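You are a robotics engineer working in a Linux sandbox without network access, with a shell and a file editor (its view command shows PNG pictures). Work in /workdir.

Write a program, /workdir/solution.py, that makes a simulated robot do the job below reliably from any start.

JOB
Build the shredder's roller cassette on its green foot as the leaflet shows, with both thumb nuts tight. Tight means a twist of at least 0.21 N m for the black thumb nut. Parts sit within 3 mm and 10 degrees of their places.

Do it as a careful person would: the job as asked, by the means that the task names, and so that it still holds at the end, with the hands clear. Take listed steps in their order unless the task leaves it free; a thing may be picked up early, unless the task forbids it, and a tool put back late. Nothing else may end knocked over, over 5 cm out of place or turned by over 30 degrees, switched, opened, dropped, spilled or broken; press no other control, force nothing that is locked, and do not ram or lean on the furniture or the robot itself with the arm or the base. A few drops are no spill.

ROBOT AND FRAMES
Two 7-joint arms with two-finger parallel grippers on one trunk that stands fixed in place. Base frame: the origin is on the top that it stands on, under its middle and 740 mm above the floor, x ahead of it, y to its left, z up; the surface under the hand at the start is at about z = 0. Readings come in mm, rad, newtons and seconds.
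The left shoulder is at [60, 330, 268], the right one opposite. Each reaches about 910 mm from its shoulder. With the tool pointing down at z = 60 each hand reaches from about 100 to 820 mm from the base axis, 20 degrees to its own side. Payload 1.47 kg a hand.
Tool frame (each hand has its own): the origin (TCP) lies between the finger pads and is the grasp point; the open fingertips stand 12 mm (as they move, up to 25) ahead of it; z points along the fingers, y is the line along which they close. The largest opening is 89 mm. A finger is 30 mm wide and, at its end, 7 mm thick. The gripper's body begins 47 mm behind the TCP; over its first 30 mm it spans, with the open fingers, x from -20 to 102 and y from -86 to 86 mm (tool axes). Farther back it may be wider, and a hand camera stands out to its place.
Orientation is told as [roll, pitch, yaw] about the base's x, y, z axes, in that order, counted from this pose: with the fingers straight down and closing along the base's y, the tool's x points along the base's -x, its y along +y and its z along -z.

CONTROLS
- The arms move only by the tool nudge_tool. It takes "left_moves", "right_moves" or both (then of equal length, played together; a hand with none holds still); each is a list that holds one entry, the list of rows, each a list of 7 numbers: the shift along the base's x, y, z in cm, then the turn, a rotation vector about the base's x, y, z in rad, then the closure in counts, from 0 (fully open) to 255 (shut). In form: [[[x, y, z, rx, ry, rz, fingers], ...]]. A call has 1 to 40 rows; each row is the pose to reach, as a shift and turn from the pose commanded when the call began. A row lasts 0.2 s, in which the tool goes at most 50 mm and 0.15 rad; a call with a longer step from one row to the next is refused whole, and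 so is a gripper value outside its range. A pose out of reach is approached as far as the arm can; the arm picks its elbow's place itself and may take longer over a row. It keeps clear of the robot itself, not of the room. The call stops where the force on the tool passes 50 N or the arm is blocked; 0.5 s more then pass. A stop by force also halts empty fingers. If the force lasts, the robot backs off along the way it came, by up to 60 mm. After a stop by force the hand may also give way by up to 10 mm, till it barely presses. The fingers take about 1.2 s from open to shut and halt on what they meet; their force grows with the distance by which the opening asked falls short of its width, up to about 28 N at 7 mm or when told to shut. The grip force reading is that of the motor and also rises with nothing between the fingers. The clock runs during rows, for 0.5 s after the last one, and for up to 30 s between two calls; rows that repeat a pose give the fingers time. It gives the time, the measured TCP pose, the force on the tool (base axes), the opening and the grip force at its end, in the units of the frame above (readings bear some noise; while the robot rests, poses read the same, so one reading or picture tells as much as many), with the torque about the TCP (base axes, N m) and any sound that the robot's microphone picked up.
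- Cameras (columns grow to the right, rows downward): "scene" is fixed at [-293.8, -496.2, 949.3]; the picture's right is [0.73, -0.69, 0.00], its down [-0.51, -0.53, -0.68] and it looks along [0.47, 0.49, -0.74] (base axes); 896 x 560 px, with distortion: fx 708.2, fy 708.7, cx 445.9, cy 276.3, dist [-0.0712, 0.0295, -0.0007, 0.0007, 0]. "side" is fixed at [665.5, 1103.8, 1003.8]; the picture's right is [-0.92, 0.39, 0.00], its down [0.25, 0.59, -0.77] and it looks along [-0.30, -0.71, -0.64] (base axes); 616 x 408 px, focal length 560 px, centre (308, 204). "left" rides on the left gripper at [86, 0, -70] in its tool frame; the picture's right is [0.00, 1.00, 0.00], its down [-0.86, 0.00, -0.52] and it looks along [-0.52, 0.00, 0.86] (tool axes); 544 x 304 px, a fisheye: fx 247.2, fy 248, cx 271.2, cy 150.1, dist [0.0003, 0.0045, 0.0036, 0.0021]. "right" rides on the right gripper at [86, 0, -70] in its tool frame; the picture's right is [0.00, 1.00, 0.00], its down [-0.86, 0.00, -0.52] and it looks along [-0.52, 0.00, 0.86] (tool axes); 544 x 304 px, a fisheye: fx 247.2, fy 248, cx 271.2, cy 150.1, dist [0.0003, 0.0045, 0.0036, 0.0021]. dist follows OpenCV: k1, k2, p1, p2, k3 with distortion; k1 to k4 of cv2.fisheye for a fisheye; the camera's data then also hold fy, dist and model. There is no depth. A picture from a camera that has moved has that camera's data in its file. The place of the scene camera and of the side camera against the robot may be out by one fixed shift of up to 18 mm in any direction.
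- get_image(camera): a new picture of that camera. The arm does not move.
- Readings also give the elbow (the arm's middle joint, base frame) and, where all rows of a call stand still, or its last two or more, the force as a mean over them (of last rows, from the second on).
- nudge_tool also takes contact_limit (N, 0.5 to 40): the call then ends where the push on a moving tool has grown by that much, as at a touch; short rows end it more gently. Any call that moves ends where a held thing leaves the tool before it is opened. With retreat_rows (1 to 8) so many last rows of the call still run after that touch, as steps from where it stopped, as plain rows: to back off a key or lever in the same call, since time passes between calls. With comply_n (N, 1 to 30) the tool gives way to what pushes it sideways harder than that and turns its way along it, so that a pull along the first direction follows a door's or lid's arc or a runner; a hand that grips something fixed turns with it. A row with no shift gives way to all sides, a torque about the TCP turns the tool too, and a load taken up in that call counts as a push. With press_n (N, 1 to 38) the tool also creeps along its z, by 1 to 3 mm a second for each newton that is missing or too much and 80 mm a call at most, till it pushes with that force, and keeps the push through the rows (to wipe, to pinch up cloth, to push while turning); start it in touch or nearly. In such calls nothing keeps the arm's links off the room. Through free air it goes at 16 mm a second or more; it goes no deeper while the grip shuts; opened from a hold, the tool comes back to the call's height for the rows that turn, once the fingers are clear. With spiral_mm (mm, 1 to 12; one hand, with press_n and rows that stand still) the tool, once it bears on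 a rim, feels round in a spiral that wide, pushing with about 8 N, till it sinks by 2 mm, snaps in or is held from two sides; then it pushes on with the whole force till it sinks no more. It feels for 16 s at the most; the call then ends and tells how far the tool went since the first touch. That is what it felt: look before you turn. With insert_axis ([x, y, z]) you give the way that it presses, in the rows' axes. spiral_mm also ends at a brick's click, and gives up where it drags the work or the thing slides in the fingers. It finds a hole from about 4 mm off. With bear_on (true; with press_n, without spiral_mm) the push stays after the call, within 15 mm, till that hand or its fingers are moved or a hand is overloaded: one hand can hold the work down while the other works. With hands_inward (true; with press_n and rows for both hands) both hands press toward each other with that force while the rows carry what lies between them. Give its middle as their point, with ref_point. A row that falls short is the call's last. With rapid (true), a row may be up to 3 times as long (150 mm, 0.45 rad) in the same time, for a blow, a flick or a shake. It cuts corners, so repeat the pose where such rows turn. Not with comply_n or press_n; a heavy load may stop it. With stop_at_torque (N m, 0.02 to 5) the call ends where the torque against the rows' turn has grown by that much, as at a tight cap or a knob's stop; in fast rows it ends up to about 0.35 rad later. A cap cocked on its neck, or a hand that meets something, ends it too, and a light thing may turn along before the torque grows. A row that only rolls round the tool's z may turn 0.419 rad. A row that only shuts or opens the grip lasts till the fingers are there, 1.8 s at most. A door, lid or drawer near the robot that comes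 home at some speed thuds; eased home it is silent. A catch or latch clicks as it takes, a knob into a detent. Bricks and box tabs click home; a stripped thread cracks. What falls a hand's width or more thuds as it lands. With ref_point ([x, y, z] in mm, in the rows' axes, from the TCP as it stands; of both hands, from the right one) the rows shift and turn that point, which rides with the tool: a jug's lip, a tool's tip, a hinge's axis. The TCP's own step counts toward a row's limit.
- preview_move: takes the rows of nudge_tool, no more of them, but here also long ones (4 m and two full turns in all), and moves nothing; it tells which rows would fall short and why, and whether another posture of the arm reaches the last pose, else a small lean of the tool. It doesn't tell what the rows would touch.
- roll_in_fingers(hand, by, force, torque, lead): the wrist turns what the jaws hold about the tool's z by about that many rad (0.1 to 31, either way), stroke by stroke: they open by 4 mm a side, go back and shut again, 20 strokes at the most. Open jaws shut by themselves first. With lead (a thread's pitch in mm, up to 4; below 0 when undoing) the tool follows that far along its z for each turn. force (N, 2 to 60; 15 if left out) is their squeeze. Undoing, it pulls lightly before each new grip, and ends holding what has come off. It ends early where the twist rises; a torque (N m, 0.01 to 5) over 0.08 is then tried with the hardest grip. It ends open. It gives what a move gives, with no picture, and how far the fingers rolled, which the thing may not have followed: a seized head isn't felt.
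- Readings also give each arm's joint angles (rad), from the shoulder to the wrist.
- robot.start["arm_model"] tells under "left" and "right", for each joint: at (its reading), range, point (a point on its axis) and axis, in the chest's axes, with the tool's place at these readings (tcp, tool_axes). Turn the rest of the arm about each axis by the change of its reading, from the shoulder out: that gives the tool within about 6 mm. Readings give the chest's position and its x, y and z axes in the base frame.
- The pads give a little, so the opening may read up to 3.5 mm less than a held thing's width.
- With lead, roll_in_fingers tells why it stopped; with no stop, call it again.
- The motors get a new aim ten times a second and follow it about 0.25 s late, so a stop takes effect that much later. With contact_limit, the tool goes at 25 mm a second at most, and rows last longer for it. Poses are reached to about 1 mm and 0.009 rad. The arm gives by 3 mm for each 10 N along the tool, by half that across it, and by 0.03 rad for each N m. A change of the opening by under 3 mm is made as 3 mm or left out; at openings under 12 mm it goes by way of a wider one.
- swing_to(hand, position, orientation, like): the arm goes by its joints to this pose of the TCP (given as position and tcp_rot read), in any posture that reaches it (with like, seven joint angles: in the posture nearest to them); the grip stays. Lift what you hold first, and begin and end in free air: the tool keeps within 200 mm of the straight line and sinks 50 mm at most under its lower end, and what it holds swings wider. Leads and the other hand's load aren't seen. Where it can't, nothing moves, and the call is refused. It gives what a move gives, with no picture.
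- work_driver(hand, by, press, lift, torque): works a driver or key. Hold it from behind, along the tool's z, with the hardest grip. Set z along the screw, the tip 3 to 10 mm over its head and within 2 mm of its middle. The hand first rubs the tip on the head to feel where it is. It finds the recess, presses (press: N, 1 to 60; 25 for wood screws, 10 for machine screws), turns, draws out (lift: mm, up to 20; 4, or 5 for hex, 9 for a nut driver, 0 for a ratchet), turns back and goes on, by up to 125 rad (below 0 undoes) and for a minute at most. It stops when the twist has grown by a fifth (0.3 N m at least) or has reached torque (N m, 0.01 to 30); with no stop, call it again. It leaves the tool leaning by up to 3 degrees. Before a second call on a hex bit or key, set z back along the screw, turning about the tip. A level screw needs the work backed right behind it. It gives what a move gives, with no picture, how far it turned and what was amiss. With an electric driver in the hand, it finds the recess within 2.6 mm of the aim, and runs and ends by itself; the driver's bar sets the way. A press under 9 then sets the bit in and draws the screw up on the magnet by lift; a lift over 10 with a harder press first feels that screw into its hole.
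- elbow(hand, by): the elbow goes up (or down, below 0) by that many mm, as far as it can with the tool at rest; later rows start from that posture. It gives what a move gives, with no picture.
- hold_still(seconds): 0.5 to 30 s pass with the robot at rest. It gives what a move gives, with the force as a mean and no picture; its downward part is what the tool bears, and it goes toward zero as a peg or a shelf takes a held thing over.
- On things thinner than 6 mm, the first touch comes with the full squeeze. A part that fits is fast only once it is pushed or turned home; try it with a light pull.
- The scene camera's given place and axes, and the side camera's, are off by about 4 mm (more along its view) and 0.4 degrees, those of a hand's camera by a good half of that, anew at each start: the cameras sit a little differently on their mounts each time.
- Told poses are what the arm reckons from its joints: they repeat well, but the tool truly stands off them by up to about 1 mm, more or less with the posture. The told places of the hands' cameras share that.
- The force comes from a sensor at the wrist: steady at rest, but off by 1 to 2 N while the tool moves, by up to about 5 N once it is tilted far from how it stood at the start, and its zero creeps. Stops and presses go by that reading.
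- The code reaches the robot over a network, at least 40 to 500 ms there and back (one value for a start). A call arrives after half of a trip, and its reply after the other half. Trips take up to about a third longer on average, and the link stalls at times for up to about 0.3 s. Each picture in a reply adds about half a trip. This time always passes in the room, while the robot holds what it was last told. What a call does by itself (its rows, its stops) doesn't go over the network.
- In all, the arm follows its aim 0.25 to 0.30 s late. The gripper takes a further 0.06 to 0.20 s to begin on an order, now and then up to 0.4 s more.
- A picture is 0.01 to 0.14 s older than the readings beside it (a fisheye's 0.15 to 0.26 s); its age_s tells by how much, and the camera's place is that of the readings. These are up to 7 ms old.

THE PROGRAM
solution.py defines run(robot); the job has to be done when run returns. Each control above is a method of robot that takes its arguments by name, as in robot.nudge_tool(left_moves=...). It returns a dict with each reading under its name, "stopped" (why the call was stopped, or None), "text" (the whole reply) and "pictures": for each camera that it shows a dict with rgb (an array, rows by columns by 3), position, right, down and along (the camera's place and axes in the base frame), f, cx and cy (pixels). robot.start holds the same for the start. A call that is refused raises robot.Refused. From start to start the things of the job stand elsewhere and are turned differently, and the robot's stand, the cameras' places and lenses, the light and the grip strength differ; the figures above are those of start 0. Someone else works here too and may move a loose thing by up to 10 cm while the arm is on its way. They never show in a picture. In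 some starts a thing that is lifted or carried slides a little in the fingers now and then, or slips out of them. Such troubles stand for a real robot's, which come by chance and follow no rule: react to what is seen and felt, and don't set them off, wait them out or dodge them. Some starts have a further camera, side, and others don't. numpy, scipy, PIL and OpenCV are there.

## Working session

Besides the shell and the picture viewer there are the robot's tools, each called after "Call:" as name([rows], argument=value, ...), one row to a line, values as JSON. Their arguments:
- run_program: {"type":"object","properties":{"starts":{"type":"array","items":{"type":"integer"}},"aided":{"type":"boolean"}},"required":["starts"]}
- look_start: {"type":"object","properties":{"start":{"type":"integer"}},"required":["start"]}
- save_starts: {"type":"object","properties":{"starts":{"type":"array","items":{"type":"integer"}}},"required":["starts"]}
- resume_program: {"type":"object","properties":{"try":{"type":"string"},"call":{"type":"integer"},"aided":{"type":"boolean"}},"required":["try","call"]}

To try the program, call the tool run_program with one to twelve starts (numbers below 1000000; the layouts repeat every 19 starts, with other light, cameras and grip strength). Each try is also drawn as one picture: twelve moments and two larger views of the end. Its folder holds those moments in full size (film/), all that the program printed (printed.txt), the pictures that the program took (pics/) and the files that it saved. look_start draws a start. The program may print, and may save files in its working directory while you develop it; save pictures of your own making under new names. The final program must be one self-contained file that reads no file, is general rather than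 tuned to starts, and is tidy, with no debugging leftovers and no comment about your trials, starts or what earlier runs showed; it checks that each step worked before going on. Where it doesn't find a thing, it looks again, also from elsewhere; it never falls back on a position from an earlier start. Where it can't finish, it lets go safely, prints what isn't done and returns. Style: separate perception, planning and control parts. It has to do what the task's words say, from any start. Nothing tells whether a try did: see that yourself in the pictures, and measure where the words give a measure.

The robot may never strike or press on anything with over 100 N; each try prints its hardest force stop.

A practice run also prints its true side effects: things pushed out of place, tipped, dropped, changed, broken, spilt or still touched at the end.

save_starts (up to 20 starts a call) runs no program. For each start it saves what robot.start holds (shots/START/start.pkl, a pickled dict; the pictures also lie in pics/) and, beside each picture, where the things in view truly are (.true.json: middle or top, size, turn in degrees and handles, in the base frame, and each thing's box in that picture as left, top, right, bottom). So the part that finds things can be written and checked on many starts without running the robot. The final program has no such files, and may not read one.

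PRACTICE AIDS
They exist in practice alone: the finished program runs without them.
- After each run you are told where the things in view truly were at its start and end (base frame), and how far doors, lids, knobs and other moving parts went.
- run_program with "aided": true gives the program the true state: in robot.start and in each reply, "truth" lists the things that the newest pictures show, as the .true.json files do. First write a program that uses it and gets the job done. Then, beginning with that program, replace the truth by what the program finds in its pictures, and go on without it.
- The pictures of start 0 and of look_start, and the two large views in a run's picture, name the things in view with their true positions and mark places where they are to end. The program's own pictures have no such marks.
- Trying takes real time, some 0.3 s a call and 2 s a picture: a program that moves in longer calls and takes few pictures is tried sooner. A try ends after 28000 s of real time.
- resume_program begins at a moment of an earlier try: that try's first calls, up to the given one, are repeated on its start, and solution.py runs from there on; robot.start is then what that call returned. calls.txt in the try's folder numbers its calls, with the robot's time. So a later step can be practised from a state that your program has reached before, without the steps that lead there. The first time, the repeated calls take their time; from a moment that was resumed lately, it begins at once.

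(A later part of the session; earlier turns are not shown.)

Call:
run_program(starts=[7,1,2,4,11,12,15,16,17,10], aided=true)

```text
start 7: the program ran to its end; ended at 24 s after 14 calls; force stops 0; side effects: none; picture: runs/020_start7/film.png
truly, at the start (base frame, mm): cream gear middle [447.0, 406.0, 6.0], turned 132.0 degrees; cream gear middle [652.0, 267.0, 6.0], turned 133.0 degrees; black gear cover middle [11.0, 174.0, 4.0], turned 141.0 degrees; ribbed steel ring middle [488.0, 582.0, 6.0], turned 61.0 degrees; blue spacer middle [56.0, -101.0, 6.0], turned -13.0 degrees; ribbed steel ring middle [312.0, 534.0, 6.0], turned -35.0 degrees; blue spacer middle [218.0, 295.0, 6.0], turned 121.0 degrees; ribbed steel ring middle [610.0, 395.0, 6.0], turned 94.0 degrees; blue spacer middle [158.0, 166.0, 6.0], turned -92.0 degrees; ribbed steel ring middle [642.0, 553.0, 6.0], turned -98.0 degrees; blue spacer middle [200.0, 119.0, 6.0], turned -63.0 degrees; ribbed steel ring middle [283.0, 351.0, 6.0], turned 160.0 degrees; blue spacer middle [131.0, -2.0, 6.0], turned 134.0 degrees; green end plate middle [240.0, -176.0, 5.0], turned -44.0 degrees; bronze bush middle [559.0, 442.0, 9.0], turned 121.0 degrees; bronze bush middle [371.0, 387.0, 9.0], turned 166.0 degrees
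truly, at the end (base frame, mm): cream gear middle [447.0, 406.0, 6.0], turned 132.0 degrees; cream gear middle [652.0, 267.0, 6.0], turned 133.0 degrees; black gear cover middle [11.0, 174.0, 4.0], turned 141.0 degrees; ribbed steel ring middle [488.0, 582.0, 6.0], turned 61.0 degrees; blue spacer middle [56.0, -101.0, 6.0], turned -13.0 degrees; ribbed steel ring middle [312.0, 534.0, 6.0], turned -35.0 degrees; blue spacer middle [218.0, 295.0, 6.0], turned 121.0 degrees; ribbed steel ring middle [610.0, 395.0, 6.0], turned 94.0 degrees; blue spacer middle [158.0, 166.0, 6.0], turned -92.0 degrees; ribbed steel ring middle [642.0, 553.0, 6.0], turned -98.0 degrees; blue spacer middle [200.0, 119.0, 6.0], turned -63.0 degrees; ribbed steel ring middle [283.0, 351.0, 6.0], turned 160.0 degrees; blue spacer middle [131.0, -2.0, 6.0], turned 134.0 degrees; green end plate middle [240.0, -176.0, 5.0], turned -44.0 degrees; bronze bush middle [559.0, 442.0, 9.0], turned 121.0 degrees; bronze bush middle [371.0, 387.0, 9.0], turned 166.0 degrees
park right -35 400

start 1: the program ran to its end; ended at 54 s after 35 calls; force stops 0; side effects: none; picture: runs/020_start1/film.png
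truly, at the start (base frame, mm): cream gear middle [376.0, 214.0, 6.0], turned 78.0 degrees; cream gear middle [242.0, 281.0, 6.0], turned -6.0 degrees; black gear cover middle [361.0, -234.0, 4.0], turned 51.0 degrees; ribbed steel ring middle [339.0, 303.0, 6.0], turned 16.0 degrees; blue spacer middle [508.0, -23.0, 6.0], turned 115.0 degrees; ribbed steel ring middle [415.0, 55.0, 6.0], turned -178.0 degrees; blue spacer middle [287.0, -94.0, 6.0], turned 172.0 degrees; ribbed steel ring middle [266.0, 394.0, 6.0], turned -53.0 degrees; blue spacer middle [384.0, -73.0, 6.0], turned -112.0 degrees; ribbed steel ring middle [214.0, 158.0, 6.0], turned 73.0 degrees; blue spacer middle [495.0, -206.0, 6.0], turned -100.0 degrees; ribbed steel ring middle [428.0, 306.0, 6.0], turned 82.0 degrees; blue spacer middle [229.0, -161.0, 6.0], turned -25.0 degrees; green end plate middle [304.0, -457.0, 5.0], turned 105.0 degrees; bronze bush middle [447.0, 469.0, 9.0], turned 170.0 degrees; bronze bush middle [232.0, 64.0, 9.0], turned -48.0 degrees
truly, at the end (base frame, mm): cream gear middle [376.0, 214.0, 6.0], turned 78.0 degrees; cream gear middle [242.0, 281.0, 6.0], turned -6.0 degrees; black gear cover middle [361.0, -234.0, 4.0], turned 51.0 degrees; ribbed steel ring middle [339.0, 303.0, 6.0], turned 16.0 degrees; blue spacer middle [508.0, -23.0, 6.0], turned 115.0 degrees; ribbed steel ring middle [415.0, 55.0, 6.0], turned -178.0 degrees; blue spacer middle [287.0, -94.0, 6.0], turned 172.0 degrees; ribbed steel ring middle [266.0, 394.0, 6.0], turned -53.0 degrees; blue spacer middle [384.0, -73.0, 6.0], turned -112.0 degrees; ribbed steel ring middle [214.0, 158.0, 6.0], turned 73.0 degrees; blue spacer middle [495.0, -206.0, 6.0], turned -100.0 degrees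; ribbed steel ring middle [428.0, 306.0, 6.0], turned 82.0 degrees; blue spacer middle [229.0, -161.0, 6.0], turned -25.0 degrees; green end plate middle [304.0, -457.0, 5.0], turned 105.0 degrees; bronze bush middle [447.0, 469.0, 9.0], turned 170.0 degrees; bronze bush middle [232.0, 64.0, 9.0], turned -48.0 degrees
park right 55 400

start 2: the program ran to its end; ended at 51 s after 29 calls; force stops 0; side effects: none; picture: runs/020_start2/film.png
truly, at the start (base frame, mm): cream gear middle [215.0, 315.0, 6.0], turned 169.0 degrees; cream gear middle [192.0, 532.0, 6.0], turned -143.0 degrees; black gear cover middle [120.0, -93.0, 4.0], turned -91.0 degrees; ribbed steel ring middle [104.0, 484.0, 6.0], turned 30.0 degrees; blue spacer middle [228.0, -161.0, 6.0], turned -35.0 degrees; ribbed steel ring middle [348.0, 302.0, 6.0], turned 157.0 degrees; blue spacer middle [399.0, 64.0, 6.0], turned 70.0 degrees; ribbed steel ring middle [401.0, 499.0, 6.0], turned -55.0 degrees; blue spacer middle [233.0, -352.0, 6.0], turned 145.0 degrees; ribbed steel ring middle [394.0, 412.0, 6.0], turned 90.0 degrees; blue spacer middle [276.0, -106.0, 6.0], turned 168.0 degrees; ribbed steel ring middle [197.0, 161.0, 6.0], turned 45.0 degrees; blue spacer middle [510.0, -163.0, 6.0], turned -90.0 degrees; green end plate middle [377.0, -162.0, 5.0], turned -87.0 degrees; bronze bush middle [248.0, -19.0, 9.0], turned 105.0 degrees; bronze bush middle [203.0, -13.0, 9.0], turned 71.0 degrees
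truly, at the end (base frame, mm): cream gear middle [215.0, 315.0, 6.0], turned 169.0 degrees; cream gear middle [192.0, 532.0, 6.0], turned -143.0 degrees; black gear cover middle [120.0, -93.0, 4.0], turned -91.0 degrees; ribbed steel ring middle [104.0, 484.0, 6.0], turned 30.0 degrees; blue spacer middle [228.0, -161.0, 6.0], turned -35.0 degrees; ribbed steel ring middle [348.0, 302.0, 6.0], turned 157.0 degrees; blue spacer middle [399.0, 64.0, 6.0], turned 70.0 degrees; ribbed steel ring middle [401.0, 499.0, 6.0], turned -55.0 degrees; blue spacer middle [233.0, -352.0, 6.0], turned 145.0 degrees; ribbed steel ring middle [394.0, 412.0, 6.0], turned 90.0 degrees; blue spacer middle [276.0, -106.0, 6.0], turned 168.0 degrees; ribbed steel ring middle [197.0, 161.0, 6.0], turned 45.0 degrees; blue spacer middle [510.0, -163.0, 6.0], turned -90.0 degrees; green end plate middle [377.0, -162.0, 5.0], turned -87.0 degrees; bronze bush middle [248.0, -19.0, 9.0], turned 105.0 degrees; bronze bush middle [203.0, -13.0, 9.0], turned 71.0 degrees
park right 55 300

start 4: the program ran to its end; ended at 63 s after 35 calls; force stops 0; side effects: none; picture: runs/020_start4/film.png
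truly, at the start (base frame, mm): cream gear middle [239.0, 254.0, 6.0], turned 128.0 degrees; cream gear middle [146.0, 211.0, 6.0], turned -18.0 degrees; black gear cover middle [193.0, -205.0, 4.0], turned -40.0 degrees; ribbed steel ring middle [167.0, 348.0, 6.0], turned -150.0 degrees; blue spacer middle [213.0, -400.0, 6.0], turned 78.0 degrees; ribbed steel ring middle [363.0, 214.0, 6.0], turned 33.0 degrees; blue spacer middle [477.0, 78.0, 6.0], turned 20.0 degrees; ribbed steel ring middle [224.0, 442.0, 6.0], turned -21.0 degrees; blue spacer middle [461.0, -121.0, 6.0], turned 178.0 degrees; ribbed steel ring middle [490.0, 375.0, 6.0], turned -95.0 degrees; blue spacer middle [213.0, -55.0, 6.0], turned 1.0 degrees; ribbed steel ring middle [481.0, 235.0, 6.0], turned -19.0 degrees; blue spacer middle [450.0, -255.0, 6.0], turned 43.0 degrees; green end plate middle [613.0, -162.0, 5.0], turned 127.0 degrees; bronze bush middle [423.0, 46.0, 9.0], turned -90.0 degrees; bronze bush middle [237.0, 69.0, 9.0], turned 101.0 degrees
truly, at the end (base frame, mm): cream gear middle [239.0, 254.0, 6.0], turned 128.0 degrees; cream gear middle [146.0, 211.0, 6.0], turned -18.0 degrees; black gear cover middle [193.0, -205.0, 4.0], turned -40.0 degrees; ribbed steel ring middle [167.0, 348.0, 6.0], turned -150.0 degrees; blue spacer middle [213.0, -400.0, 6.0], turned 78.0 degrees; ribbed steel ring middle [363.0, 214.0, 6.0], turned 33.0 degrees; blue spacer middle [477.0, 78.0, 6.0], turned 20.0 degrees; ribbed steel ring middle [224.0, 442.0, 6.0], turned -21.0 degrees; blue spacer middle [461.0, -121.0, 6.0], turned 178.0 degrees; ribbed steel ring middle [490.0, 375.0, 6.0], turned -95.0 degrees; blue spacer middle [213.0, -55.0, 6.0], turned 1.0 degrees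; ribbed steel ring middle [481.0, 235.0, 6.0], turned -19.0 degrees; blue spacer middle [450.0, -255.0, 6.0], turned 43.0 degrees; green end plate middle [613.0, -162.0, 5.0], turned 127.0 degrees; bronze bush middle [423.0, 46.0, 9.0], turned -90.0 degrees; bronze bush middle [237.0, 69.0, 9.0], turned 101.0 degrees
park right 55 400

start 11: the program ran to its end; ended at 49 s after 30 calls; force stops 0; side effects: none; picture: runs/020_start11/film.png
truly, at the start (base frame, mm): cream gear middle [271.0, -39.0, 6.0], turned 114.0 degrees; cream gear middle [135.0, -163.0, 6.0], turned 34.0 degrees; black gear cover middle [175.0, -514.0, 4.0], turned 28.0 degrees; ribbed steel ring middle [139.0, -5.0, 6.0], turned 100.0 degrees; blue spacer middle [487.0, -200.0, 6.0], turned -95.0 degrees; ribbed steel ring middle [456.0, -347.0, 6.0], turned -172.0 degrees; blue spacer middle [179.0, -267.0, 6.0], turned 87.0 degrees; ribbed steel ring middle [235.0, 66.0, 6.0], turned 78.0 degrees; blue spacer middle [336.0, -616.0, 6.0], turned -77.0 degrees; ribbed steel ring middle [367.0, 69.0, 6.0], turned -13.0 degrees; blue spacer middle [280.0, -678.0, 6.0], turned 103.0 degrees; ribbed steel ring middle [612.0, 40.0, 6.0], turned -172.0 degrees; blue spacer middle [167.0, -347.0, 6.0], turned 34.0 degrees; green end plate middle [459.0, -592.0, 5.0], turned -108.0 degrees; bronze bush middle [334.0, -505.0, 9.0], turned -150.0 degrees; bronze bush middle [442.0, -38.0, 9.0], turned 74.0 degrees
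truly, at the end (base frame, mm): cream gear middle [271.0, -39.0, 6.0], turned 114.0 degrees; cream gear middle [135.0, -163.0, 6.0], turned 34.0 degrees; black gear cover middle [175.0, -514.0, 4.0], turned 28.0 degrees; ribbed steel ring middle [139.0, -5.0, 6.0], turned 100.0 degrees; blue spacer middle [487.0, -200.0, 6.0], turned -95.0 degrees; ribbed steel ring middle [456.0, -347.0, 6.0], turned -172.0 degrees; blue spacer middle [179.0, -267.0, 6.0], turned 87.0 degrees; ribbed steel ring middle [235.0, 66.0, 6.0], turned 78.0 degrees; blue spacer middle [336.0, -616.0, 6.0], turned -77.0 degrees; ribbed steel ring middle [367.0, 69.0, 6.0], turned -13.0 degrees; blue spacer middle [280.0, -678.0, 6.0], turned 103.0 degrees; ribbed steel ring middle [612.0, 40.0, 6.0], turned -172.0 degrees; blue spacer middle [167.0, -347.0, 6.0], turned 34.0 degrees; green end plate middle [459.0, -592.0, 5.0], turned -108.0 degrees; bronze bush middle [334.0, -505.0, 9.0], turned -150.0 degrees; bronze bush middle [442.0, -38.0, 9.0], turned 74.0 degrees
park right 55 400

start 12: the program ran to its end; ended at 54 s after 31 calls; force stops 0; side effects: none; picture: runs/020_start12/film.png
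truly, at the start (base frame, mm): cream gear middle [498.0, 121.0, 6.0], turned -84.0 degrees; cream gear middle [251.0, 391.0, 6.0], turned 151.0 degrees; black gear cover middle [137.0, -132.0, 4.0], turned -103.0 degrees; ribbed steel ring middle [404.0, 423.0, 6.0], turned -82.0 degrees; blue spacer middle [227.0, -1.0, 6.0], turned 167.0 degrees; ribbed steel ring middle [94.0, 228.0, 6.0], turned 54.0 degrees; blue spacer middle [261.0, -257.0, 6.0], turned -159.0 degrees; ribbed steel ring middle [556.0, 410.0, 6.0], turned -81.0 degrees; blue spacer middle [368.0, -384.0, 6.0], turned -158.0 degrees; ribbed steel ring middle [234.0, 247.0, 6.0], turned 104.0 degrees; blue spacer middle [288.0, -314.0, 6.0], turned 138.0 degrees; ribbed steel ring middle [417.0, 270.0, 6.0], turned 125.0 degrees; blue spacer middle [401.0, -216.0, 6.0], turned 63.0 degrees; green end plate middle [457.0, -83.0, 5.0], turned 61.0 degrees; bronze bush middle [422.0, 102.0, 9.0], turned 30.0 degrees; bronze bush middle [302.0, -111.0, 9.0], turned 90.0 degrees
truly, at the end (base frame, mm): cream gear middle [498.0, 121.0, 6.0], turned -84.0 degrees; cream gear middle [251.0, 391.0, 6.0], turned 151.0 degrees; black gear cover middle [137.0, -132.0, 4.0], turned -103.0 degrees; ribbed steel ring middle [404.0, 423.0, 6.0], turned -82.0 degrees; blue spacer middle [227.0, -1.0, 6.0], turned 167.0 degrees; ribbed steel ring middle [94.0, 228.0, 6.0], turned 54.0 degrees; blue spacer middle [261.0, -257.0, 6.0], turned -159.0 degrees; ribbed steel ring middle [556.0, 410.0, 6.0], turned -81.0 degrees; blue spacer middle [368.0, -384.0, 6.0], turned -158.0 degrees; ribbed steel ring middle [234.0, 247.0, 6.0], turned 104.0 degrees; blue spacer middle [288.0, -314.0, 6.0], turned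 138.0 degrees; ribbed steel ring middle [417.0, 270.0, 6.0], turned 125.0 degrees; blue spacer middle [401.0, -216.0, 6.0], turned 63.0 degrees; green end plate middle [457.0, -83.0, 5.0], turned 61.0 degrees; bronze bush middle [422.0, 102.0, 9.0], turned 30.0 degrees; bronze bush middle [302.0, -111.0, 9.0], turned 90.0 degrees
park right 55 300

start 15: the program ran to its end; ended at 54 s after 27 calls; force stops 0; side effects: none; picture: runs/020_start15/film.png
truly, at the start (base frame, mm): cream gear middle [278.0, -32.0, 6.0], turned 127.0 degrees; cream gear middle [222.0, 248.0, 6.0], turned 2.0 degrees; black gear cover middle [280.0, -162.0, 4.0], turned 13.0 degrees; ribbed steel ring middle [335.0, 538.0, 6.0], turned -18.0 degrees; blue spacer middle [492.0, -250.0, 6.0], turned -61.0 degrees; ribbed steel ring middle [197.0, 401.0, 6.0], turned 41.0 degrees; blue spacer middle [484.0, 70.0, 6.0], turned -6.0 degrees; ribbed steel ring middle [353.0, 395.0, 6.0], turned 113.0 degrees; blue spacer middle [216.0, 158.0, 6.0], turned -75.0 degrees; ribbed steel ring middle [471.0, 607.0, 6.0], turned -28.0 degrees; blue spacer middle [435.0, -71.0, 6.0], turned 84.0 degrees; ribbed steel ring middle [483.0, 413.0, 6.0], turned -108.0 degrees; blue spacer middle [496.0, -144.0, 6.0], turned -73.0 degrees; green end plate middle [400.0, 57.0, 5.0], turned 89.0 degrees; bronze bush middle [407.0, 304.0, 9.0], turned 96.0 degrees; bronze bush middle [417.0, 222.0, 9.0], turned 139.0 degrees
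truly, at the end (base frame, mm): cream gear middle [278.0, -32.0, 6.0], turned 127.0 degrees; cream gear middle [222.0, 248.0, 6.0], turned 2.0 degrees; black gear cover middle [280.0, -162.0, 4.0], turned 13.0 degrees; ribbed steel ring middle [335.0, 538.0, 6.0], turned -18.0 degrees; blue spacer middle [492.0, -250.0, 6.0], turned -61.0 degrees; ribbed steel ring middle [197.0, 401.0, 6.0], turned 41.0 degrees; blue spacer middle [484.0, 70.0, 6.0], turned -6.0 degrees; ribbed steel ring middle [353.0, 395.0, 6.0], turned 113.0 degrees; blue spacer middle [216.0, 158.0, 6.0], turned -75.0 degrees; ribbed steel ring middle [471.0, 607.0, 6.0], turned -28.0 degrees; blue spacer middle [435.0, -71.0, 6.0], turned 84.0 degrees; ribbed steel ring middle [483.0, 413.0, 6.0], turned -108.0 degrees; blue spacer middle [496.0, -144.0, 6.0], turned -73.0 degrees; green end plate middle [400.0, 57.0, 5.0], turned 89.0 degrees; bronze bush middle [407.0, 304.0, 9.0], turned 96.0 degrees; bronze bush middle [417.0, 222.0, 9.0], turned 139.0 degrees
park right 35 300

start 16: the program ran to its end; ended at 56 s after 29 calls; force stops 0; side effects: none; picture: runs/020_start16/film.png
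truly, at the start (base frame, mm): cream gear middle [137.0, 34.0, 6.0], turned 174.0 degrees; cream gear middle [168.0, 350.0, 6.0], turned 36.0 degrees; black gear cover middle [196.0, -297.0, 4.0], turned -73.0 degrees; ribbed steel ring middle [116.0, 476.0, 6.0], turned -121.0 degrees; blue spacer middle [452.0, -80.0, 6.0], turned -21.0 degrees; ribbed steel ring middle [322.0, 281.0, 6.0], turned 173.0 degrees; blue spacer middle [383.0, -93.0, 6.0], turned -23.0 degrees; ribbed steel ring middle [486.0, 418.0, 6.0], turned 166.0 degrees; blue spacer middle [244.0, -80.0, 6.0], turned 174.0 degrees; ribbed steel ring middle [307.0, 423.0, 6.0], turned 68.0 degrees; blue spacer middle [215.0, -142.0, 6.0], turned 17.0 degrees; ribbed steel ring middle [85.0, 168.0, 6.0], turned -34.0 degrees; blue spacer middle [374.0, -34.0, 6.0], turned 125.0 degrees; green end plate middle [417.0, -290.0, 5.0], turned 132.0 degrees; bronze bush middle [401.0, 145.0, 9.0], turned 77.0 degrees; bronze bush middle [356.0, 535.0, 9.0], turned -117.0 degrees
truly, at the end (base frame, mm): cream gear middle [137.0, 34.0, 6.0], turned 174.0 degrees; cream gear middle [168.0, 350.0, 6.0], turned 36.0 degrees; black gear cover middle [196.0, -297.0, 4.0], turned -73.0 degrees; ribbed steel ring middle [116.0, 476.0, 6.0], turned -121.0 degrees; blue spacer middle [452.0, -80.0, 6.0], turned -21.0 degrees; ribbed steel ring middle [322.0, 281.0, 6.0], turned 173.0 degrees; blue spacer middle [383.0, -93.0, 6.0], turned -23.0 degrees; ribbed steel ring middle [486.0, 418.0, 6.0], turned 166.0 degrees; blue spacer middle [244.0, -80.0, 6.0], turned 174.0 degrees; ribbed steel ring middle [307.0, 423.0, 6.0], turned 68.0 degrees; blue spacer middle [215.0, -142.0, 6.0], turned 17.0 degrees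; ribbed steel ring middle [85.0, 168.0, 6.0], turned -34.0 degrees; blue spacer middle [374.0, -34.0, 6.0], turned 125.0 degrees; green end plate middle [417.0, -290.0, 5.0], turned 132.0 degrees; bronze bush middle [401.0, 145.0, 9.0], turned 77.0 degrees; bronze bush middle [356.0, 535.0, 9.0], turned -117.0 degrees
park right 55 300

start 17: the program ran to its end; ended at 56 s after 31 calls; force stops 0; side effects: none; picture: runs/020_start17/film.png
truly, at the start (base frame, mm): cream gear middle [445.0, 67.0, 6.0], turned -82.0 degrees; cream gear middle [379.0, 489.0, 6.0], turned 95.0 degrees; black gear cover middle [132.0, -93.0, 4.0], turned -119.0 degrees; ribbed steel ring middle [191.0, 224.0, 6.0], turned -161.0 degrees; blue spacer middle [404.0, 0.0, 6.0], turned 164.0 degrees; ribbed steel ring middle [186.0, 465.0, 6.0], turned 26.0 degrees; blue spacer middle [239.0, 84.0, 6.0], turned -148.0 degrees; ribbed steel ring middle [456.0, 386.0, 6.0], turned 163.0 degrees; blue spacer middle [385.0, -321.0, 6.0], turned -170.0 degrees; ribbed steel ring middle [279.0, 439.0, 6.0], turned 47.0 degrees; blue spacer middle [263.0, -141.0, 6.0], turned 74.0 degrees; ribbed steel ring middle [246.0, 342.0, 6.0], turned -73.0 degrees; blue spacer middle [374.0, -241.0, 6.0], turned -131.0 degrees; green end plate middle [504.0, -220.0, 5.0], turned -119.0 degrees; bronze bush middle [362.0, 311.0, 9.0], turned -61.0 degrees; bronze bush middle [443.0, 453.0, 9.0], turned -135.0 degrees
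truly, at the end (base frame, mm): cream gear middle [445.0, 67.0, 6.0], turned -82.0 degrees; cream gear middle [379.0, 489.0, 6.0], turned 95.0 degrees; black gear cover middle [132.0, -93.0, 4.0], turned -119.0 degrees; ribbed steel ring middle [191.0, 224.0, 6.0], turned -161.0 degrees; blue spacer middle [404.0, 0.0, 6.0], turned 164.0 degrees; ribbed steel ring middle [186.0, 465.0, 6.0], turned 26.0 degrees; blue spacer middle [239.0, 84.0, 6.0], turned -148.0 degrees; ribbed steel ring middle [456.0, 386.0, 6.0], turned 163.0 degrees; blue spacer middle [385.0, -321.0, 6.0], turned -170.0 degrees; ribbed steel ring middle [279.0, 439.0, 6.0], turned 47.0 degrees; blue spacer middle [263.0, -141.0, 6.0], turned 74.0 degrees; ribbed steel ring middle [246.0, 342.0, 6.0], turned -73.0 degrees; blue spacer middle [374.0, -241.0, 6.0], turned -131.0 degrees; green end plate middle [504.0, -220.0, 5.0], turned -119.0 degrees; bronze bush middle [362.0, 311.0, 9.0], turned -61.0 degrees; bronze bush middle [443.0, 453.0, 9.0], turned -135.0 degrees
park right 55 300

start 10: the program ran to its end; ended at 48 s after 27 calls; force stops 0; side effects: none; picture: runs/020_start10/film.png
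truly, at the start (base frame, mm): cream gear middle [151.0, 70.0, 6.0], turned 124.0 degrees; cream gear middle [229.0, 359.0, 6.0], turned 5.0 degrees; black gear cover middle [201.0, -104.0, 4.0], turned -119.0 degrees; ribbed steel ring middle [155.0, 205.0, 6.0], turned 115.0 degrees; blue spacer middle [219.0, -277.0, 6.0], turned 132.0 degrees; ribbed steel ring middle [338.0, 331.0, 6.0], turned -165.0 degrees; blue spacer middle [378.0, 248.0, 6.0], turned 159.0 degrees; ribbed steel ring middle [448.0, 239.0, 6.0], turned -72.0 degrees; blue spacer middle [235.0, -342.0, 6.0], turned -123.0 degrees; ribbed steel ring middle [301.0, 465.0, 6.0], turned -144.0 degrees; blue spacer middle [380.0, 83.0, 6.0], turned -116.0 degrees; ribbed steel ring middle [171.0, 528.0, 6.0], turned 152.0 degrees; blue spacer middle [327.0, -134.0, 6.0], turned -85.0 degrees; green end plate middle [410.0, -173.0, 5.0], turned 75.0 degrees; bronze bush middle [412.0, 148.0, 9.0], turned -176.0 degrees; bronze bush middle [474.0, 49.0, 9.0], turned 146.0 degrees
truly, at the end (base frame, mm): cream gear middle [151.0, 70.0, 6.0], turned 124.0 degrees; cream gear middle [229.0, 359.0, 6.0], turned 5.0 degrees; black gear cover middle [201.0, -104.0, 4.0], turned -119.0 degrees; ribbed steel ring middle [155.0, 205.0, 6.0], turned 115.0 degrees; blue spacer middle [219.0, -277.0, 6.0], turned 132.0 degrees; ribbed steel ring middle [338.0, 331.0, 6.0], turned -165.0 degrees; blue spacer middle [378.0, 248.0, 6.0], turned 159.0 degrees; ribbed steel ring middle [448.0, 239.0, 6.0], turned -72.0 degrees; blue spacer middle [235.0, -342.0, 6.0], turned -123.0 degrees; ribbed steel ring middle [301.0, 465.0, 6.0], turned -144.0 degrees; blue spacer middle [380.0, 83.0, 6.0], turned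 -116.0 degrees; ribbed steel ring middle [171.0, 528.0, 6.0], turned 152.0 degrees; blue spacer middle [327.0, -134.0, 6.0], turned -85.0 degrees; green end plate middle [410.0, -173.0, 5.0], turned 75.0 degrees; bronze bush middle [412.0, 148.0, 9.0], turned -176.0 degrees; bronze bush middle [474.0, 49.0, 9.0], turned 146.0 degrees
park right 25 300
```

```bash
cd /workdir && ls -la . src dev tmp | head -100
```

```text
.:
total 56
drwxr-xr-x  9 agent agent  4096 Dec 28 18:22 .
drwxr-xr-x 22 root  root   4096 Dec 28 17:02 ..
drwxr-xr-x  2 agent agent  4096 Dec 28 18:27 dev
drwxr-xr-x  2 agent agent  4096 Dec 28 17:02 pics
drwxr-xr-x 32 agent agent  4096 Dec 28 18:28 runs
drwxr-xr-x 21 agent agent  4096 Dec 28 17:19 shots
-rw-r--r--  1 agent agent 12500 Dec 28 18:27 solution.py
drwxr-xr-x  2 agent agent  4096 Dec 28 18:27 src
drwxr-xr-x  3 agent agent  4096 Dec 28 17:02 start0
drwxr-xr-x  2 agent agent  4096 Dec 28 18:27 tmp

dev:
total 76
drwxr-xr-x 2 agent agent 4096 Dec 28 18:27 .
drwxr-xr-x 9 agent agent 4096 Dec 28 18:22 ..
-rw-r--r-- 1 agent agent 2717 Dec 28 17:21 cam.py
-rw-r--r-- 1 agent agent 1532 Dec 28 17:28 fit.py
-rw-r--r-- 1 agent agent 3301 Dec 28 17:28 fitfoot.py
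-rw-r--r-- 1 agent agent  847 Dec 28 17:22 mont.py
-rw-r--r-- 1 agent agent 2999 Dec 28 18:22 s1.py
-rw-r--r-- 1 agent agent 1296 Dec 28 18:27 s2.py
-rw-r--r-- 1 agent agent 1303 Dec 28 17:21 x1.py
-rw-r--r-- 1 agent agent 2483 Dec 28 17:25 x2.py
-rw-r--r-- 1 agent agent  990 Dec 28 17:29 x3.py
-rw-r--r-- 1 agent agent 1123 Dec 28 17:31 x4.py
-rw-r--r-- 1 agent agent 1093 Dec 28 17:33 x5.py
-rw-r--r-- 1 agent agent  498 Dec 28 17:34 x6.py
-rw-r--r-- 1 agent agent 2468 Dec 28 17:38 x7.py
-rw-r--r-- 1 agent agent 1052 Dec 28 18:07 x8.py
-rw-r--r-- 1 agent agent  443 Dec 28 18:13 x9.py
-rw-r--r-- 1 agent agent 1295 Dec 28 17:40 xh.py
-rw-r--r-- 1 agent agent 1455 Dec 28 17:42 xlib.py

src:
total 24
drwxr-xr-x 2 agent agent 4096 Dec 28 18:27 .
drwxr-xr-x 9 agent agent 4096 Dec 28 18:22 ..
-rw-r--r-- 1 agent agent 3314 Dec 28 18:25 0_head.py
-rw-r--r-- 1 agent agent 4626 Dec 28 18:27 1_picture.py
-rw-r--r-- 1 agent agent 2648 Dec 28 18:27 5_control.py

tmp:
total 14364
drwxr-xr-x 2 agent agent    4096 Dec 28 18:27 .
drwxr-xr-x 9 agent agent    4096 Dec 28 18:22 ..
-rw-r--r-- 1 agent agent 1483081 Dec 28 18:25 a.png
-rw-r--r-- 1 agent agent  544214 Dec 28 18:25 b.png
-rw-r--r-- 1 agent agent    1459 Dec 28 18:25 g.py
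-rw-r--r-- 1 agent agent     398 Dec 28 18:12 k.py
-rw-r--r-- 1 agent agent    1032 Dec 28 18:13 k2.py
-rw-r--r-- 1 agent agent     439 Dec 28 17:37 lf.py
-rw-r--r-- 1 agent agent     317 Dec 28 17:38 n.py
-rw-r--r-- 1 agent agent     616 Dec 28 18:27 plan0.py
-rw-r--r-- 1 agent agent 4135070 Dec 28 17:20 s0.png
-rw-r--r-- 1 agent agent 3937838 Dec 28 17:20 s12.png
-rw-r--r-- 1 agent agent  655287 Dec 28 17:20 s18.png
-rw-r--r-- 1 agent agent 3905541 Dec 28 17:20 s6.png
-rw-r--r-- 1 agent agent     447 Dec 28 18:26 w.py
```

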